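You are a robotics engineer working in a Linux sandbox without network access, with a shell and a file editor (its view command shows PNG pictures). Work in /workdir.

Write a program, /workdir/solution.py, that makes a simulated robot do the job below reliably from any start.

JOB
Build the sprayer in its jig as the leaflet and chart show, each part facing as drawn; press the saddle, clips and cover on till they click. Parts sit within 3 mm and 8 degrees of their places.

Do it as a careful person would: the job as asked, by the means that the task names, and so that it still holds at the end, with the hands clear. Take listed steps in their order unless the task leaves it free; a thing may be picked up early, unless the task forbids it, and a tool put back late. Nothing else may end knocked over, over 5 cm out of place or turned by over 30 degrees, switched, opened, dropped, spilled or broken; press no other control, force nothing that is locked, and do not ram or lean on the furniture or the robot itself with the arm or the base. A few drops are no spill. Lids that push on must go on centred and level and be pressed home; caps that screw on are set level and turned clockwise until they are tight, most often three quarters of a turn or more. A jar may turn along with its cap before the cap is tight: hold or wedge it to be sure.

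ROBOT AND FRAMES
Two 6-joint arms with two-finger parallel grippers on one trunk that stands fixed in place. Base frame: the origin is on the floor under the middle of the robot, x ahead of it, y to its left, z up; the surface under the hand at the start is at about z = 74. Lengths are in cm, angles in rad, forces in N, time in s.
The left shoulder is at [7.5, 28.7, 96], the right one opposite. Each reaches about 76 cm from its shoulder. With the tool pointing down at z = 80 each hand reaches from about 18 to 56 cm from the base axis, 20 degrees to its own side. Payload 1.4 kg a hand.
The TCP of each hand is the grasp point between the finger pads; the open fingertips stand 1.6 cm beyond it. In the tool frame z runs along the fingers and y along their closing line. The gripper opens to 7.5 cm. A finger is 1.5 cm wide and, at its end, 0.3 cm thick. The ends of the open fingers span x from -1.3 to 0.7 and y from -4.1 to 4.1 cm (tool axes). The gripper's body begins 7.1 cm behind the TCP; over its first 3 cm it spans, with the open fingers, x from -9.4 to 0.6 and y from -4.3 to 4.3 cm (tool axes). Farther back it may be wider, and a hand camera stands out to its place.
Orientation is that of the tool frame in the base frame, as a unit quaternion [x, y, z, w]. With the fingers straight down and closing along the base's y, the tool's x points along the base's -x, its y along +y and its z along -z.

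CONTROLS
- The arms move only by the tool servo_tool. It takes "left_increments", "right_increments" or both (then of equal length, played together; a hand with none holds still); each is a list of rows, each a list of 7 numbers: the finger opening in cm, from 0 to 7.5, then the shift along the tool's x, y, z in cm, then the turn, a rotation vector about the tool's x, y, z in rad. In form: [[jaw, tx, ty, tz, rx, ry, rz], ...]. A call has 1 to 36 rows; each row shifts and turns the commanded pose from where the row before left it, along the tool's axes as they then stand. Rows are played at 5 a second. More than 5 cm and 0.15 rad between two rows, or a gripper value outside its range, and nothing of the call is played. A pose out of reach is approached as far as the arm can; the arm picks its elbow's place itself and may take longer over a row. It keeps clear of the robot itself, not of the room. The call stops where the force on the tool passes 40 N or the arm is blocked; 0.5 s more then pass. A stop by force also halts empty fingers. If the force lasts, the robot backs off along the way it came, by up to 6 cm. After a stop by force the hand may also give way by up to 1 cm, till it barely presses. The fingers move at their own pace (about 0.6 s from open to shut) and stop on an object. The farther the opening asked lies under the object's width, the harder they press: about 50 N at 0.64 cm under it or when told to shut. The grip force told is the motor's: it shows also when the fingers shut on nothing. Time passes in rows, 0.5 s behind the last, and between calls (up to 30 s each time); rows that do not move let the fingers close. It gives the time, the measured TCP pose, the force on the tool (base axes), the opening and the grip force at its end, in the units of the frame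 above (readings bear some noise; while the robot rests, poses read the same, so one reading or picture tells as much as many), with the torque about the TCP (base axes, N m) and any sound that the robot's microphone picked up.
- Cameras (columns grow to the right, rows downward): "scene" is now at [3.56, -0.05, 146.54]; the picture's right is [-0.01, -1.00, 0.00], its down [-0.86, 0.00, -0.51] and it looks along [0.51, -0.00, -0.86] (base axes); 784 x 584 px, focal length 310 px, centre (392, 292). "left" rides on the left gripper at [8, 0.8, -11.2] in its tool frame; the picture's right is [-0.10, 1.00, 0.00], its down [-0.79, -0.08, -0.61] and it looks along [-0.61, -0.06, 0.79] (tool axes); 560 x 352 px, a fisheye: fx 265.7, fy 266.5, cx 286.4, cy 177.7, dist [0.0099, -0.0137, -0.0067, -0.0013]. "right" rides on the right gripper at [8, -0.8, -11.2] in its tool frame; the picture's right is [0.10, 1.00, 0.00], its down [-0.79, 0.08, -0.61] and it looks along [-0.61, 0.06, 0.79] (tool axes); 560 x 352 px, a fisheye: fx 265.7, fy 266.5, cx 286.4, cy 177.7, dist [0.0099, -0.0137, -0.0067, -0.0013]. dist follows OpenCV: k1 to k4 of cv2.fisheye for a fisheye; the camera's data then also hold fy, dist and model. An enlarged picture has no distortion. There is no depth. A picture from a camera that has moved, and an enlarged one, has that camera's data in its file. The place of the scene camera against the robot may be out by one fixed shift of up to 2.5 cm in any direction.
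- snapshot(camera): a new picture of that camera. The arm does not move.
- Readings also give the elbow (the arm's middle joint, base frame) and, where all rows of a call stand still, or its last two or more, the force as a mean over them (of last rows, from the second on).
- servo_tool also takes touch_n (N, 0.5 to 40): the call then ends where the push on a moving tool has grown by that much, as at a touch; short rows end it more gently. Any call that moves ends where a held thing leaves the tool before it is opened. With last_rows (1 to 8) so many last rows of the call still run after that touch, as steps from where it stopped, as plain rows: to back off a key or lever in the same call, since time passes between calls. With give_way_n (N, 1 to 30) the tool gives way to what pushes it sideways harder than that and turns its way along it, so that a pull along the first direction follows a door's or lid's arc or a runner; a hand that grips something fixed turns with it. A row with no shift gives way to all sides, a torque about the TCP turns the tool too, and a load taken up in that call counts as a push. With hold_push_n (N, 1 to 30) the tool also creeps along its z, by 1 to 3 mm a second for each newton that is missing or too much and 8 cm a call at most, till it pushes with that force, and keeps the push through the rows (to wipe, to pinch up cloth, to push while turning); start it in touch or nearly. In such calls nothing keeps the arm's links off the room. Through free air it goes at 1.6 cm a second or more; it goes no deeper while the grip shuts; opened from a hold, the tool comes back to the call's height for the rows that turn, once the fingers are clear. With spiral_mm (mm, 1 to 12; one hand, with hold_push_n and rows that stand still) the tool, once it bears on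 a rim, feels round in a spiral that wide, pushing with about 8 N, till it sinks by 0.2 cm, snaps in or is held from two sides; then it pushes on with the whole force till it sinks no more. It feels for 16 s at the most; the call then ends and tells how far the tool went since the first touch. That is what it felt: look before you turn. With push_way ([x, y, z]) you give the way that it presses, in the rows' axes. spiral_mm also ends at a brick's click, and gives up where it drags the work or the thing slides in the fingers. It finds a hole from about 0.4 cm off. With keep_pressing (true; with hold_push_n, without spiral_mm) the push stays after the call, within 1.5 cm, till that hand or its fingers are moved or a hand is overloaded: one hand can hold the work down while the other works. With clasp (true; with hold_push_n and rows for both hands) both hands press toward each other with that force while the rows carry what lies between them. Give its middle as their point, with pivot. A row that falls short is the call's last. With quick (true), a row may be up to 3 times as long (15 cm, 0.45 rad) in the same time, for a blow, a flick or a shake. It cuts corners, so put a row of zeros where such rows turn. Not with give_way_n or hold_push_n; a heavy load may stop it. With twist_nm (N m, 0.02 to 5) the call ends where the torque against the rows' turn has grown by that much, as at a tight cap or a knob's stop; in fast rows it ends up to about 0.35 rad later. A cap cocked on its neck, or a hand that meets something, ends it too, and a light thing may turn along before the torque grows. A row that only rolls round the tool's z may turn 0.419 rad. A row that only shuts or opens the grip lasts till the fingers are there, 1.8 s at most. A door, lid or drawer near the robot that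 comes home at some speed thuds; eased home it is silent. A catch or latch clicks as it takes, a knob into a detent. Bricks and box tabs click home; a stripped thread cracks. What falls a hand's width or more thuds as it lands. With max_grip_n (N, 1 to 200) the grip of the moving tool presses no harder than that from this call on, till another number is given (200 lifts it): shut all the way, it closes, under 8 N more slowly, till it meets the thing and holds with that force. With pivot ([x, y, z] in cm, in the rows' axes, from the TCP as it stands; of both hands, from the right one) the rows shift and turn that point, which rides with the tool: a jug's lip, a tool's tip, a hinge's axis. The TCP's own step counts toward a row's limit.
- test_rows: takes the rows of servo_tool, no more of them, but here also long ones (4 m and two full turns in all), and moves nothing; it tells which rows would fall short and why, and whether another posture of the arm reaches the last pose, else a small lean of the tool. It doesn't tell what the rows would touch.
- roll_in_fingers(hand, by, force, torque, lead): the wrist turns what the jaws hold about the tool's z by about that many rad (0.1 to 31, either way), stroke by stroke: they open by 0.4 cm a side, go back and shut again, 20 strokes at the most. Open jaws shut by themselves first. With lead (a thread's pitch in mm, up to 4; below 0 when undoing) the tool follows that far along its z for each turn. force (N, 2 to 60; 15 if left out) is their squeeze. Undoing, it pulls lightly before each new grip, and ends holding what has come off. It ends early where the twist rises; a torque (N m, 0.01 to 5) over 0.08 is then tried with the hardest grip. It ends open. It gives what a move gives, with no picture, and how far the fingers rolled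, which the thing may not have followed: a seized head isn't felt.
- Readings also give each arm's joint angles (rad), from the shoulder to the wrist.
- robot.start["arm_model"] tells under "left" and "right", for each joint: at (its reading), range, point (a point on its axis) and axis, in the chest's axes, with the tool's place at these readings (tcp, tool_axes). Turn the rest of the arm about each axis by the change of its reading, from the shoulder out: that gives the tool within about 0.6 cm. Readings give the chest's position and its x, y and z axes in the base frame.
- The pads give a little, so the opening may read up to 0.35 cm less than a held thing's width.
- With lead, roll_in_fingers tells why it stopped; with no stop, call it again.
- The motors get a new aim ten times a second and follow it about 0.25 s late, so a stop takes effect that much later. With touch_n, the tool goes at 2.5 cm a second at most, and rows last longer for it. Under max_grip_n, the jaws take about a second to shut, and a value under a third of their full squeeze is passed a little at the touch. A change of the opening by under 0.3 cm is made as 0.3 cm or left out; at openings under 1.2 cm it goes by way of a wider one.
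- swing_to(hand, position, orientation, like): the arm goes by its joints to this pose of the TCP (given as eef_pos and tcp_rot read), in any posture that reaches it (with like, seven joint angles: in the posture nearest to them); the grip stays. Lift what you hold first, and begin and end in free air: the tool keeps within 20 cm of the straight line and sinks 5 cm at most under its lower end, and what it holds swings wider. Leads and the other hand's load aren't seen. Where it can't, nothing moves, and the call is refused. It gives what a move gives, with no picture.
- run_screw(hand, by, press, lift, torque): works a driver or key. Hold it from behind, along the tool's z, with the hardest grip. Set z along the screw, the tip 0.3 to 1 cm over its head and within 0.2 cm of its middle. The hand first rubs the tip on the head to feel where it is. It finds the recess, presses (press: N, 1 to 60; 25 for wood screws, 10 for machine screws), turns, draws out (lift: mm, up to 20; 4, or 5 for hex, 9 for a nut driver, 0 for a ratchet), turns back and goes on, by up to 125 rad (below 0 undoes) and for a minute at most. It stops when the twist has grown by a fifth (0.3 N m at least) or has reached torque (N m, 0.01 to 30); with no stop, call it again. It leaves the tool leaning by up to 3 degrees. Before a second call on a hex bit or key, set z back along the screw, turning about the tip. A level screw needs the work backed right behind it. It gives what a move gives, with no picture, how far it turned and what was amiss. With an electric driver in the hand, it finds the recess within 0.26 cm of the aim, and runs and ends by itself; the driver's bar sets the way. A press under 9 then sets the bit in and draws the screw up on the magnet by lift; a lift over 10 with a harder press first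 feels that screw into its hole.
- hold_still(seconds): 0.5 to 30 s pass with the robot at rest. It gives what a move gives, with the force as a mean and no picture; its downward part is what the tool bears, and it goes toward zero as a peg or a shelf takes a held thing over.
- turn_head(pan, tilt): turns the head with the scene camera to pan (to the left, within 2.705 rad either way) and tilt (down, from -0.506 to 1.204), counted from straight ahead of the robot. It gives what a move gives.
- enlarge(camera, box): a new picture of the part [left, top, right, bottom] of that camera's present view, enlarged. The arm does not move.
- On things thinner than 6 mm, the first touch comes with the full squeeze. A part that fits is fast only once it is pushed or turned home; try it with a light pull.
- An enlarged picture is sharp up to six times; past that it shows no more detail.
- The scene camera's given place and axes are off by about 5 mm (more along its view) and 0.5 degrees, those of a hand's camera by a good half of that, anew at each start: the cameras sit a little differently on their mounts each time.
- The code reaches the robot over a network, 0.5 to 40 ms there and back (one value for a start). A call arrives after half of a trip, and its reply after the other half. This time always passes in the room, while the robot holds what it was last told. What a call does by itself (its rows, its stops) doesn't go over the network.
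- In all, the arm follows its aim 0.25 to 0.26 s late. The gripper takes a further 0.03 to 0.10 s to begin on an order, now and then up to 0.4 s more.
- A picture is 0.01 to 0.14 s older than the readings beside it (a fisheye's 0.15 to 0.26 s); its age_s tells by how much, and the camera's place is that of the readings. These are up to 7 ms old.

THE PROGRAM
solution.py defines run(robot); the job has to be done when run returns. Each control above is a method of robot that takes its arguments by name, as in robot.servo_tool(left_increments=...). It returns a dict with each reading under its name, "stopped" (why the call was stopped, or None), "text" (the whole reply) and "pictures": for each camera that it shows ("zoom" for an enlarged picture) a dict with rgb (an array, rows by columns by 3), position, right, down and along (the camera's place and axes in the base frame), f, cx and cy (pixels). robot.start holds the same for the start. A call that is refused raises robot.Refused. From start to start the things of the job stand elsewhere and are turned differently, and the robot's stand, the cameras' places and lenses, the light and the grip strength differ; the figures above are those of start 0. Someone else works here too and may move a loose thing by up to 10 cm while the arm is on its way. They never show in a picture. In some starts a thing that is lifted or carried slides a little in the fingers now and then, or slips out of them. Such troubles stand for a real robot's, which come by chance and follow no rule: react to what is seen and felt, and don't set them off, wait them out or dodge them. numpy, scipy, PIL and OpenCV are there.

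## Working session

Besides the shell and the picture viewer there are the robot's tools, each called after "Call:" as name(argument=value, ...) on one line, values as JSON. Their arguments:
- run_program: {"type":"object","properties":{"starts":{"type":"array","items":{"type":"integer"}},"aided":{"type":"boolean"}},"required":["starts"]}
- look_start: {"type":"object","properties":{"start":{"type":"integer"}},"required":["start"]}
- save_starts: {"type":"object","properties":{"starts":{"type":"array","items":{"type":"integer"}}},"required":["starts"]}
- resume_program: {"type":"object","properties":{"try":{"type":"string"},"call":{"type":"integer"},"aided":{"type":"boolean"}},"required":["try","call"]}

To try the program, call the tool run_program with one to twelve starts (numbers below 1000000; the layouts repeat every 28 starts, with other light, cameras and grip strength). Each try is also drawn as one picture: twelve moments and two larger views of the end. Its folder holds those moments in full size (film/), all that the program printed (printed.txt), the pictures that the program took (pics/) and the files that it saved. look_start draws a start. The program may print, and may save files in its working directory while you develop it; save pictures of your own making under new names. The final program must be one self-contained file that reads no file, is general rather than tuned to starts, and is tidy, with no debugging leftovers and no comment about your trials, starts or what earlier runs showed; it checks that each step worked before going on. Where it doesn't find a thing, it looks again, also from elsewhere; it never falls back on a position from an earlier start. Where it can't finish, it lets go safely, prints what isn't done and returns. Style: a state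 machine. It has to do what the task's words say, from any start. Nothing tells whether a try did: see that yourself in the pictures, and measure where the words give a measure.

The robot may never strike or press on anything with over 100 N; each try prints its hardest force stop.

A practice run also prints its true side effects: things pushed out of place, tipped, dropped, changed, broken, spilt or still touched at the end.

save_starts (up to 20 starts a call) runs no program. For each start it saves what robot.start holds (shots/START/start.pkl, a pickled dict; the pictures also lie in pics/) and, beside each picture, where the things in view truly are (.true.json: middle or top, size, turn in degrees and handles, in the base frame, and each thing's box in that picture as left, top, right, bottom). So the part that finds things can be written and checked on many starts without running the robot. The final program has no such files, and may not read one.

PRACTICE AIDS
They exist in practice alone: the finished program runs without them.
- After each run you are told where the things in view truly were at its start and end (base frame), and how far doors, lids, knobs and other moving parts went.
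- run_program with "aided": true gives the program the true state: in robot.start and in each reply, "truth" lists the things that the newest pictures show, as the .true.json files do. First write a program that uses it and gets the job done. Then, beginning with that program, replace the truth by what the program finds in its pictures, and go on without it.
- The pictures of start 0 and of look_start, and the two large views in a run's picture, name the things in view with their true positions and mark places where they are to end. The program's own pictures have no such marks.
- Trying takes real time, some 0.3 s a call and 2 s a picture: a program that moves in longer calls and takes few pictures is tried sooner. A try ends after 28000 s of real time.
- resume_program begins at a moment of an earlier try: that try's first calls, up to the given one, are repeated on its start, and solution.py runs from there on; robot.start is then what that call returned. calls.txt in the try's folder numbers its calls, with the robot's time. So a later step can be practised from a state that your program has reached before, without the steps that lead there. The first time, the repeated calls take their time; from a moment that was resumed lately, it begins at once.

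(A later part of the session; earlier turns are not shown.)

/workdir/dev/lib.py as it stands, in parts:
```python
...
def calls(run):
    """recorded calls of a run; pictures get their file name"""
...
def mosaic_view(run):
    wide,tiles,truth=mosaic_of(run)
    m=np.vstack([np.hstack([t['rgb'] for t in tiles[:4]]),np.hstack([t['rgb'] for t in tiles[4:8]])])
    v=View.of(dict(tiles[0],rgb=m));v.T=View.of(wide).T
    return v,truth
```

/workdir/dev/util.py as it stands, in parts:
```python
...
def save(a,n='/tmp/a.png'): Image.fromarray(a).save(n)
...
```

```bash
cd /workdir; cat src/h_plan.py
```

```text
# ---------------------------------------------------------------- ways to hold a part

Grips = namedtuple('Grips', 'T width cost')
TIP = FINGER[0, 0]
FINGER_CORNERS = np.array([(x, y, z) for z, back, front, _, outer in FINGER[:4] for x in (back, front) for y in (0, outer)])


def patch_points(patches):
    grids = [np.meshgrid(*(np.linspace(lo, hi, 1 + round((hi - lo) / 0.14)) for lo, hi in patch)) for patch in patches]
    return np.vstack([np.stack(grid, -1).reshape(-1, 2) for grid in grids])


@functools.cache
def skin_points(solid):
    """Points along all edges of a solid."""
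    step = 0.5 if solid.radius > 8 else 0.25
    counts = 2 + (np.linalg.norm(solid.edges[:, 1] - solid.edges[:, 0], axis=1) / step).astype(int)
    points = np.vstack([np.linspace(a, b, n) for (a, b), n in zip(solid.edges, counts)])
    return points[np.unique(np.rint(1.5 * points / step), axis=0, return_index=True)[1]]


def under_finger(x, z, grow):
    """Whether points lie within a finger's outline, grown by so much."""
    return (z < TIP + grow) & (x < finger_at(z, 2) + grow) & (x > finger_at(z, 1) - 1.3 * grow)


def finger_places(kind, face, own, weight, width):
    """Good places (x, z, cost) of the TCP on a face; all points are given along the tool's axes."""
    step = 0.8 if kind.large else 0.35
    sideways = np.arange(math.floor(face[:, 0].min() / step), face[:, 0].max() / step + 1.5) * step
    depths = np.arange(face[:, 2].min() + 0.26, min(face[:, 2].max() + 0.8, face[:, 2].min() + 5.5), 0.2) - TIP
    x0, z0 = (a.reshape(-1, 1) for a in np.meshgrid(sideways, depths))
    x, z = face[:, 0] - x0, face[:, 2] - z0
    touch, sure = under_finger(x, z, 0) & (z > -1), under_finger(x, z, -0.22) & (z > -1)
    count = np.maximum(touch.sum(1), 1)
    middle = touch @ face[:, ::2] / count[:, None]
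    size = np.sqrt(np.maximum(touch @ (face[:, ::2] ** 2).sum(1) / count - (middle ** 2).sum(1), 1e-4))
    lever = np.linalg.norm(middle - weight[::2], axis=1)
    cost = (0.35 / size + 1.2 * (1 - sure.sum(1) / count) ** 2 + 0.25 * np.abs(middle[:, 1] - z0[:, 0] - 1.0)
            + (0.12 * (lever + abs(weight[1])) if kind.large else 0.5 * lever))
    rows = np.flatnonzero((sure.sum(1) > 1) & (size > 0.17))
    aside = np.abs(own[:, 1]) - width / 2
    near = (aside > 0.03) & (aside < 3.2)
    x, z = own[near, 0] - x0[rows], own[near, 2] - z0[rows]
    rows = rows[~(under_finger(x, z, 0.12) & (aside[near] < finger_at(z, 4) + 0.55)).any(1)]
    rows = rows[np.argsort(cost[rows])]
    rows = rows[cost[rows] < cost[rows].min(initial=9) + 1.6]
    return [(x0[k, 0], z0[k, 0], cost[k]) for depth in depths for k in rows[z0[rows, 0] == depth][:4]]


@functools.cache
def grips_of(kind):
    """Tool poses in the part's frame that hold it, their widths, and a cost that is low for firm ones."""
    found = []
    for pad, flip, pitch in itertools.product(kind.pads, (1, -1), np.arange(48) * np.pi / 24):
        u, v = np.delete(np.eye(3), pad.axis, 0)
        y, z = flip * np.eye(3)[pad.axis], math.cos(pitch) * u + math.sin(pitch) * v
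        if kind.large and z[2] > -0.6:
            continue
        rot, width = np.c_[np.cross(y, z), y, z], pad.span[1] - pad.span[0]
        centre = np.eye(3)[pad.axis] * sum(pad.span) / 2
        points = patch_points(pad.patches) @ [u, v] + centre, skin_points(kind.solid), kind.weight_at
        by_edges = min(kind.solid.hi - kind.solid.lo) < 0.55 and width > 1
        for x, depth, cost in finger_places(kind, *((p - centre) @ rot for p in points), width):
            found.append((pose(rot, centre + rot @ (x, 0, depth)), width, cost + 1.5 * by_edges))
    return Grips(*map(np.array, zip(*found)))


def finger_cloud(width, spare, points=FINGER_POINTS):
    """Points over the room that both fingers need to open from a width by so much a side."""
    y = width / 2 + points[:, 1] + spare * (points[:, 1] > 0)
    return np.vstack([np.c_[points[:, 0], way * y, points[:, 2]] for way in (-1, 1)])


def crowding(relief, points, levels):
    """For each set of points: infinite where the first margin isn't kept, else a cost for the others."""
    cost = np.where(relief.sunk(points, levels[0][0]) > -levels[0][1], np.inf, 0)
    rows = np.flatnonzero(cost == 0)
    for margin, weight in levels[1:]:
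        cost[rows] += weight * np.clip(relief.sunk(points[rows], margin) / margin + 1, 0, 1)
    return cost


def in_chunks(rows):
    return np.array_split(rows, 1 + len(rows) // 1000)


def posture_cost(side, tools, relief):
    """How awkward tool poses are for an arm: its reach, its joints' ends, its camera's view, room for its body."""
    q, slack = inverse(side, tools)
    margin = np.minimum(q - JOINT_LO, JOINT_HI - q).min(-1)
    camera_height = tools[:, 2, :3] @ camera_mount(side)[:3, 3]
    cost = (np.where((slack > 0.7) & (margin > 0.09), 0, np.inf) + 0.25 * np.maximum(0, 3.0 - slack) ** 2
            + 12 * np.maximum(0, 0.35 - margin) ** 2 + 1.5 * (1 + tools[:, 2, 2]) + 3 * tools[:, 2, 1] ** 2
            + 0.2 * np.maximum(0, 6.5 - camera_height) + 0.06 * np.maximum(0, -side * tools[:, 1, 3] - 8))
    for rows in in_chunks(np.flatnonzero(np.isfinite(cost))):
        cost[rows] += crowding(relief, apply(tools[rows], BODY_POINTS[side]), [(0.5, 0.4), (1.5, 1.2)])
    return cost


def finger_cost(tools, widths, spare, relief, points=FINGER_POINTS):
    """How crowded the fingers are in these tool poses."""
    cost = np.zeros(len(tools))
    for width in np.unique(widths):
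        rows = np.flatnonzero(widths == width)
        cost[rows] = crowding(relief, apply(tools[rows], finger_cloud(width, spare, FINGER_CORNERS[:8])), [(0, 0.05)])
        for chunk in in_chunks(rows[cost[rows] == 0]):
            cloud = apply(tools[chunk], finger_cloud(width, spare, points))
            cost[chunk] = crowding(relief, cloud, [(0, 0.05), (0.2, 2.0), (0.5, 0.6)])
    return cost


# ---------------------------------------------------------------- planning a part's way to its seat

Move = namedtuple('Move', 'side grip width source target seats cost')
ARMS = (1, -1)
PICK_SPARE, RELEASE_SPARE = 0.4, 0.22
REGRIP_COST, GOOD_ENOUGH = 3.0, 7.0


def least(values, groups, count):
    """The least of the values in each numbered group, along the last axis."""
    out = np.full(values.shape[:-1] + (count,), np.inf)
    for row, source in zip(out.reshape(-1, count), values.reshape(len(out.reshape(-1, count)), -1)):
        np.minimum.at(row, groups, source)
    return out


class Place:
    """Poses of a part that would all do, each at an extra cost, and the wanted grips that come from above."""

    def __init__(self, kind, poses, extras=0.0, wanted=True):
        grips, ups = grips_of(kind), poses[:, 2, :3].T
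        fit = (grips.T[:, :3, 2] @ ups < -0.55) & (np.abs(grips.T[:, :3, 1] @ ups) < 0.72)
        self.grip, self.variant = np.nonzero(fit & np.reshape(wanted, (-1, 1)))
        self.poses, self.count = poses, len(grips.T)
        self.tools, self.widths = poses[self.variant] @ grips.T[self.grip], grips.width[self.grip]
        self.entries = np.tile(np.broadcast_to(extras, len(poses))[self.variant], (2, 1))

    def rate(self, relief, spare):
        """The cost of holding the part here, by arm and grip."""
        self.entries += [posture_cost(side, self.tools, relief) for side in ARMS]
        rows = np.flatnonzero(np.isfinite(self.entries).any(0))
        self.entries[:, rows] += finger_cost(self.tools[rows], self.widths[rows], spare, relief)
        return least(self.entries, self.grip, self.count)

    def pose_for(self, arm, grip):
        rows = np.flatnonzero(self.grip == grip)
        return self.poses[self.variant[rows[self.entries[arm, rows].argmin()]]]


class Stand(Place):
    """A way to lie on a level surface, to be tried quickly at many stations; like grips are tried as one."""

    def __init__(self, kind, poses, extras, spare):
        super().__init__(kind, poses, extras)
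        self.extras = extras
        room = finger_cost(shifted(self.tools, TABLE_Z * EZ), self.widths, spare, Relief(), FINGER_CORNERS)
        rows = np.flatnonzero(np.isfinite(room))
        self.grip, self.own = self.grip[rows], self.entries[0, rows] + room[rows]
        looks = np.rint(np.c_[self.tools[rows, :3, 1] * 9, self.tools[rows, :3, 2] * 12, self.tools[rows, :2, 3] / 3])
        _, first, self.group = np.unique(looks, axis=0, return_index=True, return_inverse=True)
        self.tools, self.group = self.tools[rows[first]], self.group.ravel()
        self.variant = self.widths = self.entries = None

    def postures(self, arm, groups, stations, relief):
        tools = (stations[:, None] @ self.tools[groups]).reshape(-1, 4, 4)
        return posture_cost(ARMS[arm], tools, relief).reshape(len(stations), len(groups))

    def by_station(self, grip_costs, stations, relief):
        """The least cost at each station, given what each arm and grip costs elsewhere."""
        best = np.full(len(stations), np.inf)
        for arm, costs in enumerate(least(self.own + grip_costs[:, self.grip], self.group, len(self.tools))):
            groups = np.flatnonzero(np.isfinite(costs))
            groups = groups[np.argsort(costs[groups])[:200]]
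            best = np.minimum(best, (self.postures(arm, groups, stations, relief) + costs[groups]).min(1, initial=np.inf))
        return best

    def by_grip(self, station_costs, stations, relief):
        """The least cost of each arm and grip, given what each station costs afterwards."""
        rows = np.argsort(station_costs)[:80]
        groups = np.arange(len(self.tools))
        costs = np.array([(self.postures(arm, groups, stations[rows], relief) + station_costs[rows, None]).min(0, initial=np.inf)
                          for arm in (0, 1)])
        return least(self.own + costs[:, self.group], self.grip, self.count)


@functools.lru_cache(2)
def stands_of(kind):
    """For each steady way to lie: how the part may be put down so, and how taken up."""
    stands = []
    for lie in kind.lies:
        rest = kind.lying(lie)
        corners, weight = apply(rest, kind.solid.corners), apply(rest, kind.weight_at)
        foot = cv2.convexHull(corners[corners[:, 2] < 0.03, :2].astype(np.float32))
        footing = cv2.pointPolygonTest(foot, tuple(weight[:2].tolist()), True) / weight[2]
        rolls = kind.round_axis is not None and abs(lie[2, kind.round_axis]) < 0.5
        if footing > 0.25 or rolls or kind.large:
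            leans = [np.eye(3)] + [spin(axis, way * 0.2) for axis in (0, 1) for way in (-1, 1)
                                   if footing > 0.5 and kind.round_axis is None and not kind.large]
            put = np.concatenate([kind.lying(lean @ lie) @ kind.twins for lean in leans])
            extras = np.repeat([0.0] + [1.2] * (len(leans) - 1), len(kind.twins)) + 1.0 * (footing < 0.4 and not rolls)
            stands.append((Stand(kind, put, extras, PICK_SPARE), Stand(kind, rest @ kind.twins, 0.0, PICK_SPARE)))
    return [(put, take) for put, take in stands if len(put.tools) and len(take.tools)]


def stations_for(kind, bench, relief, parking):
    """Frames on free level spots, turned every way; for parking, away from the jig."""
    step = 4.0 if kind.large else 1.0
    spots = np.stack(np.meshgrid(np.arange(24, 62, step), np.arange(-50, 50, step), TABLE_Z), -1).reshape(-1, 3)
    turns = pose(rz(np.arange(24) * np.pi / 12))
    if kind.large:
        stations = (pose(at=spots)[:, None] @ turns).reshape(-1, 4, 4)
        feet = apply(stations, skin_points(kind.solid)[::12])
        free = (relief.under(feet, 1.5).max(1) < TABLE_Z + 0.1) & (bench.on_table(feet).min(1) > 1)
        return stations[free][::1 + free.sum() // 400]
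    radius = round(kind.reach + 1.2, 1)
    spots[:, 2] = relief.under(spots, radius)
    free = (spots[:, 2] - relief.under(spots, -radius) < 0.1) & (spots[:, 2] < TABLE_Z + 1.1)
    free &= bench.on_table(spots) > radius + 1.5
    if parking:
        free &= (np.abs(apply(inv(bench.jig), spots)[:, :2]) > (11.3 + radius, 13.1 + radius)).any(1)
    spots = spots[free]
    merit = (sum(2.0 * (relief.under(spots, radius + more) < spots[:, 2] + 1.1) for more in (1.5, 3.0))
             - 0.12 * np.abs(spots[:, 0] - 38) - 0.04 * np.abs(spots[:, 1]))
    chosen = []
    for spot in spots[np.argsort(-merit)]:
        if len(chosen) < 10 and all(norm(spot - other) > 8 for other in chosen):
            chosen.append(spot)
    return (pose(at=np.reshape(chosen, (-1, 1, 3))) @ turns).reshape(-1, 4, 4)


def seat_place(part, bench):
    """Where the hand may let go of a part: in its seat, or a little above it."""
    kind, seat = part.kind, bench.seat(part)
    rises = [kind.entry] if kind.snaps and not kind.large else [0.0] if kind.large else [0.0, 0.15, 0.3]
    rises += [0.45, 0.6] * (kind is JET)
    poses = np.concatenate([shifted(seat, rise * EZ) @ kind.twins for rise in rises])
    return Place(kind, poses, np.repeat(5 * (np.array(rises) - rises[0]), len(kind.twins)))


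def plan_move(part, bench, penalties, held=None, before=()):
    """The next move of a part toward its seat, by way of free spots if need be; None if there is none.

    penalties adds to the cost of each arm and grip. With held, a pair of arm and pose of the tool in the
    part's frame, the part is in that hand already. With before, these parts are to be built in first,
    and the part only gets out of their way.
    """
    kind, grips = part.kind, grips_of(part.kind)
    now = bench.relief([part])
    later = bench.relief([part, *before], before) if before else now
    source = Place(kind, part.T @ kind.twins)
    start = source.rate(now, PICK_SPARE) + grips.cost + penalties
    if not np.isfinite(start).any():
        return None

    def cheapest(place, costs, seats, more=0.0):
        arm, grip = np.unravel_index((start + costs).argmin(), start.shape)
        total = start[arm, grip] + costs[arm, grip] + more
        if np.isfinite(total):
            return [Move(ARMS[arm], grips.T[grip], grips.width[grip], source.pose_for(arm, grip),
                         place.pose_for(arm, grip), seats, total)]
        return []

    seat = seat_place(part, bench)
    onward = seat.rate(later, RELEASE_SPARE)
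    moves = [] if before else cheapest(seat, onward, True)
    if moves and moves[0].cost < GOOD_ENOUGH:
        return moves[0]
    both = bench.relief([part], before) if before else now
    stations = stations_for(kind, bench, both, bool(before))
    for _ in range(3 if len(stations) else 0):
        onward = onward + grips.cost + REGRIP_COST
        ahead = [(put, take, take.by_station(onward, stations, later)) for put, take in stands_of(kind)]
        ahead = [entry for entry in ahead if np.isfinite(entry[2]).any()]
        trials = []
        for put, take, rest in ahead:
            rows = np.flatnonzero(np.isfinite(rest))
            totals = put.by_station(start, stations[rows], now) + rest[rows]
            trials += [(total, stations[k], put, take) for total, k in zip(totals, rows) if np.isfinite(total)]
        tried = []
        for total, station, put, take in sorted(trials, key=lambda trial: trial[0]):
            if len(tried) > 11 or total > min([move.cost for move in moves], default=np.inf) - 0.3:
                break
            if sum(norm(station[:3, 3] - other[:3, 3]) < 1 for other in tried) < 3:
                tried.append(station)
                leaving = Place(kind, station @ take.poses, wanted=np.isfinite(onward).any(0))
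                arriving = Place(kind, station @ put.poses, put.extras, np.isfinite(start).any(0))
                moves += cheapest(arriving, arriving.rate(now, PICK_SPARE), False,
                                  (leaving.rate(later, PICK_SPARE) + onward).min())
        if moves or not ahead:
            break
        onward = np.min([put.by_grip(rest, stations, later) for put, _, rest in ahead], 0)
    return min(moves, key=lambda move: move.cost, default=None)
```

```bash
cd /workdir; cat dev/x2.py dev/rec.py dev/mkx.sh dev/e6.py dev/lib.py dev/t_cal.py dev/t_plan.py dev/t_fing.py dev/util.py; ls runs 2>/dev/null; ls
```

```text
class X:
    def __init__(s,robot):
        s.robot=Recorder(robot);s.r=robot.start
        s.cmd={h:s.read(h) for h in SIDES};s.jaw={h:7.5 for h in SIDES}
    def read(s,h): return pose(Rotation.from_quat(s.r[h+'_tcp_rot']).as_matrix(),s.r[h+'_eef_pos'])
    def q(s,h): return np.array(s.r[h+'_joint angles'])[[0,1,3,4,5,6]]
    def call(s,name,tag=None,**k):
        s.robot.tag=(tag,{h:s.cmd[h].copy() for h in SIDES});r=getattr(s.robot,name)(**k)
        if 'left_eef_pos' in r:s.r=r
        return r
    def play(s,P,pad=0,tag=None,**k):
        n=max(len(v) for v in P.values())+pad;R={}
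        for h,Ts in P.items():
            rows=[];A=s.cmd[h]
            for B in Ts:
                D=inv(A)@B;rows.append([float(v) for v in(s.jaw[h],*D[:3,3],*rotvec(D))]);A=B
            R[h]=rows+[[s.jaw[h],0,0,0,0,0,0]]*(n-len(rows));s.cmd[h]=A.copy()
        for i in range(0,n,36): r=s.call('servo_tool',tag,**{h+'_increments':R[h][i:i+36] for h in R},**k)
        if r['stopped']: print('stopped',r['text'][:400])
        return r
    def path(s,h,T,v=4,w=.14,lift=0):
        sd=SIDES[h];A=s.cmd[h];qa,qb=inverse(sd,A)[0],inverse(sd,T)[0];n=1
        assert ok(h,T),(T,inverse(sd,T))
        while True:
            f=np.arange(1,n+1)/n;Ts=forward(sd,qa+(qb-qa)*f[:,None])
            Ts[:,2,3]=np.maximum(Ts[:,2,3],A[2,3]*(1-f)+T[2,3]*f+lift*np.sin(np.pi*f));Ts[-1]=T
            D=inv(np.r_[A[None],Ts[:-1]])@Ts
            if all(norm(d[:3,3])<v and norm(rotvec(d))<w for d in D):return list(Ts)
            n+=1
    def go(s,h,T,jaw=None,v=4,w=.14,lift=0,**k):
        if jaw is not None:s.jaw[h]=jaw
        return s.play({h:s.path(h,T,v,w,lift)},**k)
    def park(s,lift=0): s.play({h:s.path(h,tool([24,58*SIDES[h],100]),lift=lift) for h in SIDES})
    def zoom_at(s,cam,P,k,tag=None):
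        c=apply(inv(s.read(cam)@CAM(cam)),P);w=k/c[2]/2
        def fish(x,y):
            r=math.hypot(x,y)+1e-9;th=math.atan(r);return 286.4+265.7*th*x/r,177.7+266.5*th*y/r
        x,y=c[0]/c[2],c[1]/c[2]
        (u0,v0),(u1,v1)=fish(x-w,y),fish(x+w,y);v=min(max((v0+v1)/2,10),342)
        return s.call('enlarge',tag,camera=cam,box=[int(max(u0,0)),int(v-10),int(min(u1,560)),int(v+10)])['pictures']['zoom']
def ok(h,T):
    q,a=inverse(SIDES[h],T);return a>.05 and min((q-JOINT_LO).min(),(JOINT_HI-q).min())>.02
def CAM(h):
    s=SIDES[h];r=unit([-.098*s,.995,0]);a=unit([-.609,-.06*s,.791])
    return pose(np.stack([r,np.cross(a,r),a],1),[8,.8*s,-11.18])
def tool(p,yaw=0,tilt=0,side=0,az=None):
    yaw,tilt,side=np.radians([yaw,tilt,side]);az=yaw if az is None else np.radians(az)
    return pose(rz(az)@ry(-tilt)@rx(side)@rz(yaw-az)@DOWN,p)
def at(P,off,yaw,tilt,side=0,az=None):
    T=tool([0,0,0],yaw,tilt,side,az);T[:3,3]=np.array(P)-T[:3,:3]@off;return T


# ---- development recorder (not part of the final program)
import pickle as _pk, time as _tm
np.set_printoptions(precision=3, suppress=True, linewidth=170)
class Recorder:
    def __init__(s, robot):
        s._r = robot; s.start = robot.start; s.Refused = robot.Refused; s.n = 0
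        s.tag = None; s._f = open('calls.pkl', 'wb'); s._put('start', {}, robot.start); s.last = robot.start; s.tag = None
    def _put(s, name, k, r):
        r = dict(r)
        if 'pictures' in r: r['pictures'] = {c: {a: b for a, b in p.items() if a != 'rgb'} for c, p in r['pictures'].items()}
        _pk.dump((name, k, r, getattr(s, 'tag', None)), s._f); s._f.flush()
    def __getattr__(s, name):
        f = getattr(s._r, name)
        def g(**k):
            try: r = f(**k)
            except s.Refused as e:
                s._put(name, k, {'refused': str(e)}); raise
            s.n += 1; s._put(name, k, r); s.last = r
            return r
        return g
#!/bin/bash
cd /workdir/dev
cat ../src/a_math.py ../src/d_arm.py rec.py x2.py $1 > ../solution.py
def run(robot):
    x=X(robot);t0=_tm.time()
    x.park()
    r=x.call('turn_head',pan=0,tilt=1.0)
    p=x.call('snapshot',camera='scene')['pictures']['scene']
    w=p['f']*784/1760;h=w*584/784
    for j in(-1,0):
        for i in(-2,-1,0,1):
            z=x.call('enlarge','tile',camera='scene',box=[392+i*w,292+j*h,392+(i+1)*w,292+(j+1)*h])['pictures']['zoom']
    h='left';T=tool([56,6,85],0,30);x.go(h,T,pad=0,lift=2,tag='a')
    for i in range(3):x.call('hold_still','still',seconds=.5)
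    for i in range(3):x.play({h:[T]},tag='zero')
    for ax in range(3):
        for d in(1,2,3,4,5,4,3,2,1,0):
            x.play({h:[shifted(T,np.eye(3)[ax]*d*.1)]},tag='step')
            if d==5:x.call('hold_still','still',seconds=.5)
    for n in(2,4,8,8):
        x.go(h,shifted(T,[0,0,1.5]),tag='up');x.go(h,T,v=1.501/n,tag='down%d'%n);x.call('hold_still','still',seconds=.5)
    print('real',round(_tm.time()-t0),x.r['t'],x.robot.n,t0%1000)
import glob as _g
for _f in sorted(_g.glob('/workdir/src/[a-z]_*.py')):
    exec(compile(open(_f).read(),_f,'exec'))
from util import load,save,sheet,runpics
import json,pickle,time
np.set_printoptions(precision=3,suppress=True,linewidth=170)
def draw(view,things,k=1,col=(255,0,0),img=None,gain=1):
    im=cv2.resize(np.clip(view.raw*np.float32(view.gain)*gain,0,255).astype(np.uint8),None,fx=k,fy=k,interpolation=cv2.INTER_CUBIC) if img is None else img
    for s,T in things:
        e=visible_edges(s,T,view,step=2.5/k,most=9000)
        for p in e.pixels:
            u,v=np.round((p+.5)*k-.5).astype(int)
            if 0<=u<im.shape[1] and 0<=v<im.shape[0]: im[v,u]=col
    return im
def bundle(build,par,free,obs,reaches=(.3,.2,.12,.08,.05,.04),psig=.3,verbose=True,others=None):
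    """obs: list of [view,T,info,Tmean]; refines poses and model parameters"""
    p0=dict(par);free=list(free);m=len(free)
    for reach in reaches:
        S=build(par);dE=np.stack([(build({**par,k:par[k]+1e-3}).edges-S.edges)/1e-3 for k in free]) if m else np.zeros((0,)+S.edges.shape)
        sets=[]
        for o in obs:
            v,T=o[0],o[1];e=visible_edges(S,T,v,step=3,most=2500)
            if len(e.pixels)<5: sets.append(None);continue
            piv=apply(T,S.middle);J=edge_jacobian(v,e,piv)
            d=dE[:,e.index,0]*(1-e.along[:,None])+dE[:,e.index,1]*e.along[:,None]
            Jp=np.einsum('knj,nj->nk',d@T[:3,:3].T,J[:,:3])
            px=max(3,reach*v.scale(e.points.mean(0)))
            sets.append((e,np.c_[J,Jp],px,piv,*edge_evidence(v,e,px)))
        n=6*len(obs)+m;x=np.zeros(n)
        for share in (.6,.5,.42,.35,.3,.27,.27):
            H=np.eye(n)*1e-6;g=np.zeros(n);sc=[]
            H[n-m:,n-m:]+=np.eye(m)/psig**2;g[n-m:]-=np.array([par[k]-p0[k] for k in free])/psig**2
            for i,s in enumerate(sets):
                if s is None: sc.append(0);continue
                e,J,px,piv,pl,st=s;ix=np.r_[6*i:6*i+6,n-m:n];sg=max(.8,share*px)
                su,of,tot=matched(pl,st,J@x[ix],sg);w=e.weights*su/(4*sg*sg)
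                H[np.ix_(ix,ix)]+=J.T@(w[:,None]*J);g[ix]+=J.T@(w*of)
                H[6*i:6*i+6,6*i:6*i+6]+=obs[i][2];g[6*i:6*i+6]-=obs[i][2]@twist_between(obs[i][3],obs[i][1],piv)
                sc.append(e.weights@np.minimum(1,1.6*matched(pl,st,J@x[ix],1.3)[2])/e.weights.sum())
            x=np.linalg.solve(H,g)
        for i,s in enumerate(sets):
            if s: obs[i][1]=moved(obs[i][1],x[6*i:6*i+6],s[3])
        for k,dx in zip(free,x[n-m:]): par[k]+=dx
    sd=np.sqrt(np.diag(np.linalg.inv(H)))[n-m:]
    if verbose:
        print('scores',np.round(sc,2));print(', '.join('%s=%.3f%s'%(k,par[k],'' if s<.02 else '(%.2f)'%s) for k,s in zip(free,sd)))
    return par
def autogain(rgb):
    c=cv2.blur(rgb,(5,5))[::4,::4].reshape(-1,3).astype(np.float32)/255
    u,v=chroma(c);m=(v-u>.4)&(v-u<1.0)&(np.abs(u+v)<.3)
    if m.sum()<50: return np.ones(3)
    return np.ones(3)*np.clip(.3/np.median(c[m].mean(1)),.6,1.5)
def V(f):
    return View.of(load(f))
def calls(run):
    """recorded calls of a run; pictures get their file name"""
    import os
    d=f'/workdir/runs/{run}';L=[];f=open(d+'/calls.pkl','rb')
    while True:
        try:L.append(pickle.load(f))
        except EOFError:break
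    fs=iter(sorted((f for f in _g.glob(d+'/pics/*.png') if '/000_' not in f),key=lambda f:int(f.split('/')[-1].split('_')[0])))
    for n,(name,k,r,tag) in enumerate(L):
        for c,p in r.get('pictures',{}).items(): p['file']=next(fs,None) if n else f'{d}/pics/000_{c}.png'
    return L
def pic(p):
    from PIL import Image
    return dict(p,rgb=np.array(Image.open(p['file']).convert('RGB')))
def Q(r,h): return np.array(r[h+'_joint angles'])[[0,1,3,4,5,6]]
def mosaic_of(run):
    L=calls(run);tiles=[pic(r['pictures']['zoom']) for n,k,r,t in L if t and t[0]=='tile'];wide=[pic(r['pictures']['scene']) for n,k,r,t in L[1:] if n=='snapshot'][0]
    truth={}
    for n,k,r,t in L[1:12]:
        for x in r.get('truth') or []: truth[x['name'],tuple(x['centre'])]=x
    return wide,tiles,list(truth.values())

def mosaic_view(run):
    wide,tiles,truth=mosaic_of(run)
    m=np.vstack([np.hstack([t['rgb'] for t in tiles[:4]]),np.hstack([t['rgb'] for t in tiles[4:8]])])
    v=View.of(dict(tiles[0],rgb=m));v.T=View.of(wide).T
    return v,truth
from m_jig import *
par,obs,meta=pickle.load(open('/tmp/jig2.pkl','rb'))
S=jig(par);print({k:round(v,3) for k,v in par.items()})
O=[]
for o,m in zip(obs,meta):
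    if m is None:continue
    v=o[0];piv=apply(o[1],[0,0,1.]);f=fit_pose(S,o[1],[v],spread(3,.3),reach=.15,pivot=piv)
    if f.score<.6:continue
    H=readT(m[1],m[0]);O.append((m[0],inverse(SIDES[m[0]],H)[0],v.T,inv(f.T)@v.T,np.linalg.inv(f.info),H,np.array(m[1]['cmd'][m[0]])))
print(len(O),np.sqrt(np.median([np.diag(o[4]) for o in O],0)))
def torque(side,q):
    T,p,a=chain(side,q);c=apply(T,[-4.4,0,-12]);return np.einsum('ij,ij->i',np.cross(a,c-p),np.tile([0,0,-1.],(6,1)))
def solve(mode,use=None):
    n=18;x=np.zeros(2*n+3);sd=np.r_[np.tile(np.r_[[.03]*6,[.2]*3,[.006]*3,[.01 if mode else 1e-6]*6],2),3,3,.1];J0=obs[0][1];J0=pose(rz(np.arctan2(J0[1,0],J0[0,0])),[*J0[:2,3],75])
    def res(x,o):
        h,q,C,M,cov,H,cmd=o;s=SIDES[h];y=x[:n] if s>0 else x[n:2*n];t=torque(s,q)
        ft=t/[1,30,30,12,10,4] if mode!=2 else np.tanh(t/2) if mode==2 else 0
        if mode==3: ft=np.tanh((inverse(s,cmd)[0]-q)/.002)
        Ct=forward(s,q+y[:6]+y[12:]*ft)@inv(forward(s,q))@C@pose(turn(y[9:12]),y[6:9]);J=pose(rz(x[-1]),[*x[-3:-1],0]);J=pose(J[:3,:3]@J0[:3,:3],J0[:3,3]+J[:3,3])
        return twist_between(Ct,J@M,H[:3,3])
    from scipy.optimize import least_squares
    U=O if use is None else [O[i] for i in use]
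    r=least_squares(lambda x:np.r_[x/sd,np.concatenate([res(x,o)/np.r_[[.05]*3,[.002]*3] for o in U])],x,x_scale=sd)
    R=np.array([res(r.x,o) for o in O]);print(mode,'rms',np.sqrt((R**2).mean(0))*[10,10,10,57,57,57]);return r.x,R
for mode in(0,1,2,3):
    x,R=solve(mode);print(x[:18]);print(x[18:])
    if mode==0: pickle.dump(x,open('/tmp/cal8.pkl','wb'))
L=[i for i,o in enumerate(O) if o[0]=='left'];Rr=[i for i,o in enumerate(O) if o[0]=='right']
for k in(3,5,8): solve(0,L[:k]+Rr[:k]);solve(1,L[:k]+Rr[:k])
import sys;sys.path.insert(0,'/workdir/dev')
from lib import *
def loadb(n):
    b=Bench();b.jig,b.boards,b.top,b.walls,Ts=pickle.load(open('/tmp/bench_%s.pkl'%n,'rb'))
    for p,T in zip(b.parts,Ts):p.T=T
    return b
def truthb(n):
    J,tr=pickle.load(open('/tmp/truth20.pkl','rb'))[n];b=loadb('28');b.jig=pose(at=(*J[:2,3],75));used=[]
    sh=int(round((J[0,3]-51.6)/.4));b.top=np.roll(b.top,sh,0);w=np.roll(b.walls,4*sh+30,0);w[:400]=b.walls[:400];w[-100:]=104;b.walls=w
    for p in b.parts:
        x=[x for x in tr if x['name'] in p.name and x not in used]
        if not x: p.T=None;continue
        x=x[0];used.append(x);R=rz((x['yaw']+90)*DEG)
        if x['tilt']>60 and p.kind.round_axis is None: R=R@(rx(np.pi/2) if p.kind is SADDLE else ry(np.pi/2))
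        p.T=p.kind.lying(R,[*(np.array(x['centre'])-R@p.solid.middle)[:2],max(74,x['foot_top_z'][0])])
    for sd,p,off in((1,b.parts[6],(-2.6,2.5,1.6)),(-1,b.parts[10],(0,4.6,1.3))): b.boards[sd]=p.T@pose(at=-np.array(off))
    g=b.ground()
    for p in b.parts[1:-1]:
        if p.T is not None: p.T=shifted(p.T,EZ*g.sunk(apply(p.T,p.solid.corners)))
    return b
def desc(side,T):
    q,s=inverse(side,T);return 't%2.0f az%4.0f r%2.0f sl%4.1f'%(angle_between(T[:3,2],-EZ)/DEG,math.atan2(T[1,2],T[0,2])/DEG,abs(math.asin(T[2,1]))/DEG,s)
def show(p,m,t):
    if m is None: print('  %-14s NONE %.1fs'%(p.name,t));return
    print('  %-14s %s w%.1f c%4.1f | %s | %s | %s %.1fs'%(p.name,'LR'[m.side<0],m.width,m.cost,desc(m.side,m.source@m.grip),desc(m.side,m.target@m.grip),'SEAT' if m.seats else m.target[:2,3].round(),t))
def rest(p,T): return p.kind.lying(p.kind.levelled(T)[0][:3,:3],[*T[:2,3],apply(T,p.solid.corners)[:,2].min()])
def sim(b,limit=7.5):
    sh=Relief([(SHELL.solid,b.seat(b.shell))]);moves=0;t0=time.time()
    for i,p in enumerate(b.parts[1:-1],1):
        if p.T is not None and (sh.under(apply(p.T,p.solid.corners),2.5)>74.1).any():
            t=time.time();m=plan_move(p,b,0,before=b.parts[:i]);moves+=1
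            if m:p.T=rest(p,m.target)
            else: print(' clear',end='');show(p,m,time.time()-t)
    for p in b.parts:
        for k in range(4 if p.T is not None else 0):
            t=time.time();m=plan_move(p,b,0);moves+=1
            if m is None or (m.seats and m.cost>limit) or k>1 or limit==0: show(p,m,time.time()-t)
            if m is None or m.seats:break
            p.T=rest(p,m.target)
        p.T=b.seat(p);p.built=True
    print('  moves',moves,'%.0fs'%(time.time()-t0))
if __name__=='__main__':
  for n in sys.argv[2:]:
    b=truthb(int(n)) if int(n)<20 else loadb(n);print('bench',n,b.jig[:2,3].round(),flush=True);sim(b,float(sys.argv[1]))
from m_jig import *
P=runpics('008_start0');x=pickle.load(open('/tmp/cal8.pkl','rb'))
def true(h,H):
    s=SIDES[h];y=x[:18] if s>0 else x[18:36];q=inverse(s,H)[0];return forward(s,q+y[:6]),pose(turn(y[9:12]),y[6:9])
def rect(i,ax,lev,u0,u1,z0,z1,k):
    fn,e=P[i];v=V(fn);Hr=readT(e,'right');Ht,M=true('right',Hr);v.T=Ht@inv(Hr)@v.T@M;H=true('left',readT(e,'left'))[0]
    U,Z=np.meshgrid(np.arange(u0,u1,1/k),np.arange(z0,z1,1/k));pts=np.insert(np.stack([U,Z],-1),1-ax,lev,-1)
    im=(np.clip(v.colours(v.project(apply(H,pts))),0,1)**.6*255).astype(np.uint8)
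    for u in range(math.ceil(u0),int(u1)+1): cv2.line(im,(round((u-u0)*k),0),(round((u-u0)*k),2000),(255,0,0) if u==0 else (0,200,255),1)
    for z in range(math.ceil(z0),int(z1)+1): cv2.line(im,(0,round((z-z0)*k)),(2000,round((z-z0)*k)),(255,0,0) if z==0 else (0,200,255),1)
    return im,(lambda:0),v,H
ims=[rect(6,0,0,-5.5,2,-5,2.5,64)[0],rect(11,1,0,-3.75,3.75,-5,2.5,64)[0],rect(5,0,0,-10,2,-9.5,2.5,40)[0]]
sheet(ims,3)
# silhouette numbers
for i,ax in((6,0),(11,1),(16,1)):
    fn,e=P[i];_,_,v,H=rect(i,ax,0,-1,1,-1,1,4);out=[]
    for z in(1.5,1.3,1,.5,0,-.5,-1,-1.5,-2,-3,-4):
        U=np.arange(-6,3.5,.01);pts=np.insert(np.c_[U,0*U+z],1-ax,0,-1);c=v.colours(v.project(apply(H,pts))[None])[0].mean(1);d=np.flatnonzero(np.diff((c<.27).astype(int)))
        out.append((z,U[d].round(2).tolist()))
    print(i,e['left_finger_gap'],out)
import json,numpy as np,cv2
from PIL import Image
def load(path):
    path=path.replace('.png','')
    d=json.load(open(path+'.json'))
    for k in('position','right','down','along','dist'):
        if k in d:d[k]=np.array(d[k])
    d['rgb']=np.array(Image.open(path+'.png').convert('RGB'))
    return d
def camT(p):
    R=np.stack([p['right'],p['down'],p['along']],1);u,s,v=np.linalg.svd(R)
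    T=np.eye(4);T[:3,:3]=u@v;T[:3,3]=p['position'];return T
def proj(p,P):
    T=camT(p);c=(np.asarray(P,float)-T[:3,3])@T[:3,:3]
    return np.stack([p['cx']+p['f']*c[...,0]/c[...,2],p['cy']+p.get('fy',p['f'])*c[...,1]/c[...,2]],-1)
def ortho(p,x0,x1,y0,y1,z,ppc):
    xs=np.arange(x1,x0,-1/ppc);ys=np.arange(y1,y0,-1/ppc)
    P=np.stack([*np.meshgrid(xs,ys,indexing='ij'),np.full((len(xs),len(ys)),z)],-1)
    uv=proj(p,P).astype(np.float32)
    return cv2.remap(p['rgb'],uv[...,0],uv[...,1],cv2.INTER_LINEAR)
def save(a,n='/tmp/a.png'): Image.fromarray(a).save(n)
import glob
def runpics(run):
    """pictures of a run with the log entry that made each"""
    L=[e for e in json.load(open(f'/workdir/runs/{run}/log.json')) if e['pics']]
    fs=[f for f in sorted(glob.glob(f'/workdir/runs/{run}/pics/*.png')) if '/000_' not in f]
    assert len(L)==len(fs),(len(L),len(fs))
    return list(zip(fs,L))
def sheet(ims,cols,name='/tmp/a.png',labels=None):
    h=max(i.shape[0] for i in ims);w=max(i.shape[1] for i in ims);rows=-(-len(ims)//cols)
    o=np.zeros((rows*h,cols*w,3),np.uint8)
    for k,i in enumerate(ims):
        y,x=(k//cols)*h,(k%cols)*w;o[y:y+i.shape[0],x:x+i.shape[1]]=i
        if labels: cv2.putText(o,str(labels[k]),(x+3,y+16),0,.55,(255,255,0),1,cv2.LINE_AA)
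    save(o,name)
002_start1
003_start0
004_start0
005_start0
005_start1
005_start11
005_start15
006_start17
007_start17
008_start0
009_start28
009_start29
009_start30
009_start31
009_start32
009_start33
010_start28
011_start29
011_start31
dev
pics
runs
shots
solution.py
src
start0
```

```bash
cd /workdir; ls runs/011_start29 runs/011_start29/pics runs/008_start0/pics | head -80; ls /tmp/*.pkl; cat runs/011_start29/printed.txt | head -30; cat dev/t_find.py
```

```text
runs/008_start0/pics:
000_left.json
000_left.png
000_right.json
000_right.png
000_scene.json
000_scene.png
005_scene.json
005_scene.png
006_zoom.json
006_zoom.png
010_zoom.json
010_zoom.png
011_zoom.json
011_zoom.png
012_zoom.json
012_zoom.png
014_zoom.json
014_zoom.png
015_zoom.json
015_zoom.png
016_zoom.json
016_zoom.png
019_zoom.json
019_zoom.png
020_zoom.json
020_zoom.png
022_zoom.json
022_zoom.png
023_zoom.json
023_zoom.png
026_zoom.json
026_zoom.png
027_zoom.json
027_zoom.png
028_zoom.json
028_zoom.png
030_zoom.json
030_zoom.png
031_zoom.json
031_zoom.png
032_zoom.json
032_zoom.png
035_zoom.json
035_zoom.png
036_zoom.json
036_zoom.png
038_zoom.json
038_zoom.png
039_zoom.json
039_zoom.png
043_zoom.json
043_zoom.png
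046_zoom.json
046_zoom.png
048_zoom.json
048_zoom.png
051_zoom.json
051_zoom.png
053_zoom.json
053_zoom.png
056_zoom.json
056_zoom.png
058_zoom.json
058_zoom.png
061_zoom.json
061_zoom.png
063_zoom.json
063_zoom.png
066_zoom.json
066_zoom.png
068_zoom.json
068_zoom.png
071_zoom.json
071_zoom.png
074_zoom.json
074_zoom.png
076_zoom.json
076_zoom.png
079_zoom.json
/tmp/bench_28.pkl
/tmp/bench_29.pkl
/tmp/bench_31.pkl
/tmp/cal8.pkl
/tmp/cover.pkl
/tmp/fing.pkl
/tmp/jig.pkl
/tmp/jig2.pkl
/tmp/obs.pkl
/tmp/obs2.pkl
/tmp/obs3.pkl
/tmp/parts.pkl
/tmp/truth20.pkl
real 44 52.3 63 590.7461259365082
import sys;sys.path.insert(0,'/workdir/dev')
from lib import *
def compare(b,truth,v=None):
    ims=[];D=[];out=[]
    for p in b.parts:
        tr=[x for x in truth if x['name'] in p.name]
        if p.T is None or not tr: out.append((p.name,None,'' if tr else 'no truth'));continue
        c=p.middle();x=min(tr,key=lambda x:norm(c-x['centre']));D.append(c-x['centre'])
        R=p.T[:3,:3];yaw=math.atan2(R[1,0],R[0,0])/DEG-90;tilt=math.acos(np.clip(R[2,2],-1,1))/DEG
        if p.kind.round_axis is None:
            dy=(yaw-x['yaw']+180)%360-180
            if len(p.kind.twins)==2: dy=(dy+90)%180-90
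            bad=abs(tilt-x['tilt'])>6 or (abs(dy)>6 and x['tilt']<60)
        else:
            a=R[:,p.kind.round_axis];yaw=math.atan2(a[1],a[0])/DEG-(180 if p.kind.round_axis else 90);dy=(yaw-x['yaw']+180)%360-180
            if len(p.kind.twins)==48: dy=(dy+90)%180-90
            bad=abs(dy)>6
        out.append((p.name,D[-1],'dyaw %.0f tilt %.0f/%d'%(dy,tilt,x['tilt']) if bad else ''))
    m=np.median(D,0);print('  offset',m,end=' ')
    for n,d,s in out:
        if d is None or s or norm(d-m)>.6: print('|',n,None if d is None else (d-m).round(1),s,end=' ')
    print()
if __name__=='__main__':
  for run in sys.argv[1:]:
    v,truth=mosaic_view(run);b=Bench();t=time.time();b.find_jig(v);b.survey(v);print(run,round(time.time()-t),end='')
    pickle.dump((b.jig,b.boards,b.top,b.walls,[p.T for p in b.parts]),open('/tmp/bench_%s.pkl'%run.split('start')[1],'wb'))
    compare(b,truth)
```

View /workdir/start0/pics/000_scene.png

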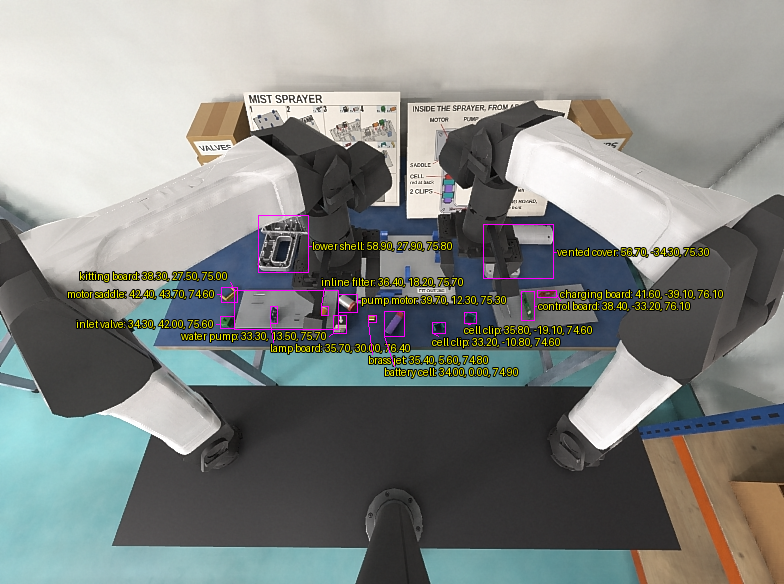

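```bash
cd /workdir/dev; OMP_NUM_THREADS=1 python3 -c "
from lib import *
v,t=mosaic_view('011_start29')
save(cv2.resize(v.raw,None,fx=.5,fy=.5,interpolation=cv2.INTER_AREA))
L=calls('011_start29')
print(L[1][2]['text'])
print([k for k in L[1][2]])
print([ (n,t[0] if t else None) for n,k,r,t in L][:16])
print(L[3][2]['text']); print(L[4][2]['text'])
"
```

```text
t: 3.1
left_eef_pos: [24.01, 58.08, 100.06]
left_tcp_rot: [0.0, 1.0, 0.005, -0.002]
left_contact_force: [-0.7, -0.5, 0.0]
left_ft_torque: [0.05, 0.0, 0.02]
left_finger_gap: 7.52
left_gripper_force: 0.1
left_joint angles: [-0.892, 0.337, 0.0, 1.349, 1.449, 1.58, -0.894]
left_elbow: [12.69, 38.39, 120.9]
right_eef_pos: [23.66, -58.1, 100.14]
right_tcp_rot: [0.002, 1.0, -0.005, -0.005]
right_contact_force: [1.0, -0.5, -0.5]
right_ft_torque: [-0.11, 0.01, -0.09]
right_finger_gap: 7.52
right_gripper_force: 0.0
right_joint angles: [-0.899, 0.335, 0.0, 1.349, 1.456, 1.585, -0.894]
right_elbow: [12.59, -38.41, 120.9]
left joints allow a turn about the tool's z of: [1.047, -3.142]
right joints allow a turn about the tool's z of: [3.142, -1.047]
chest position: [0.01, -0.01, 96.0]
chest axes: [[1.0, 0.0, 0.0], [0.0, 1.0, 0.0], [0.0, 0.0, 1.0]]
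head pan, tilt: [0.086, 1.066]
['stopped', 'text', 't', 'left_eef_pos', 'left_tcp_rot', 'left_contact_force', 'left_ft_torque', 'left_finger_gap', 'left_gripper_force', 'left_joint angles', 'left_elbow', 'right_eef_pos', 'right_tcp_rot', 'right_contact_force', 'right_ft_torque', 'right_finger_gap', 'right_gripper_force', 'right_joint angles', 'right_elbow', "left joints allow a turn about the tool's z of", "right joints allow a turn about the tool's z of", 'chest position', 'chest axes', 'head pan, tilt', 'truth', 'pictures']
[('start', None), ('servo_tool', None), ('turn_head', None), ('snapshot', None), ('enlarge', 'tile'), ('enlarge', 'tile'), ('enlarge', 'tile'), ('enlarge', 'tile'), ('enlarge', 'tile'), ('enlarge', 'tile'), ('enlarge', 'tile'), ('enlarge', 'tile'), ('servo_tool', 'a'), ('hold_still', 'still'), ('hold_still', 'still'), ('hold_still', 'still')]
taken
4.43 times; it has an f, cx and cy of its own
```

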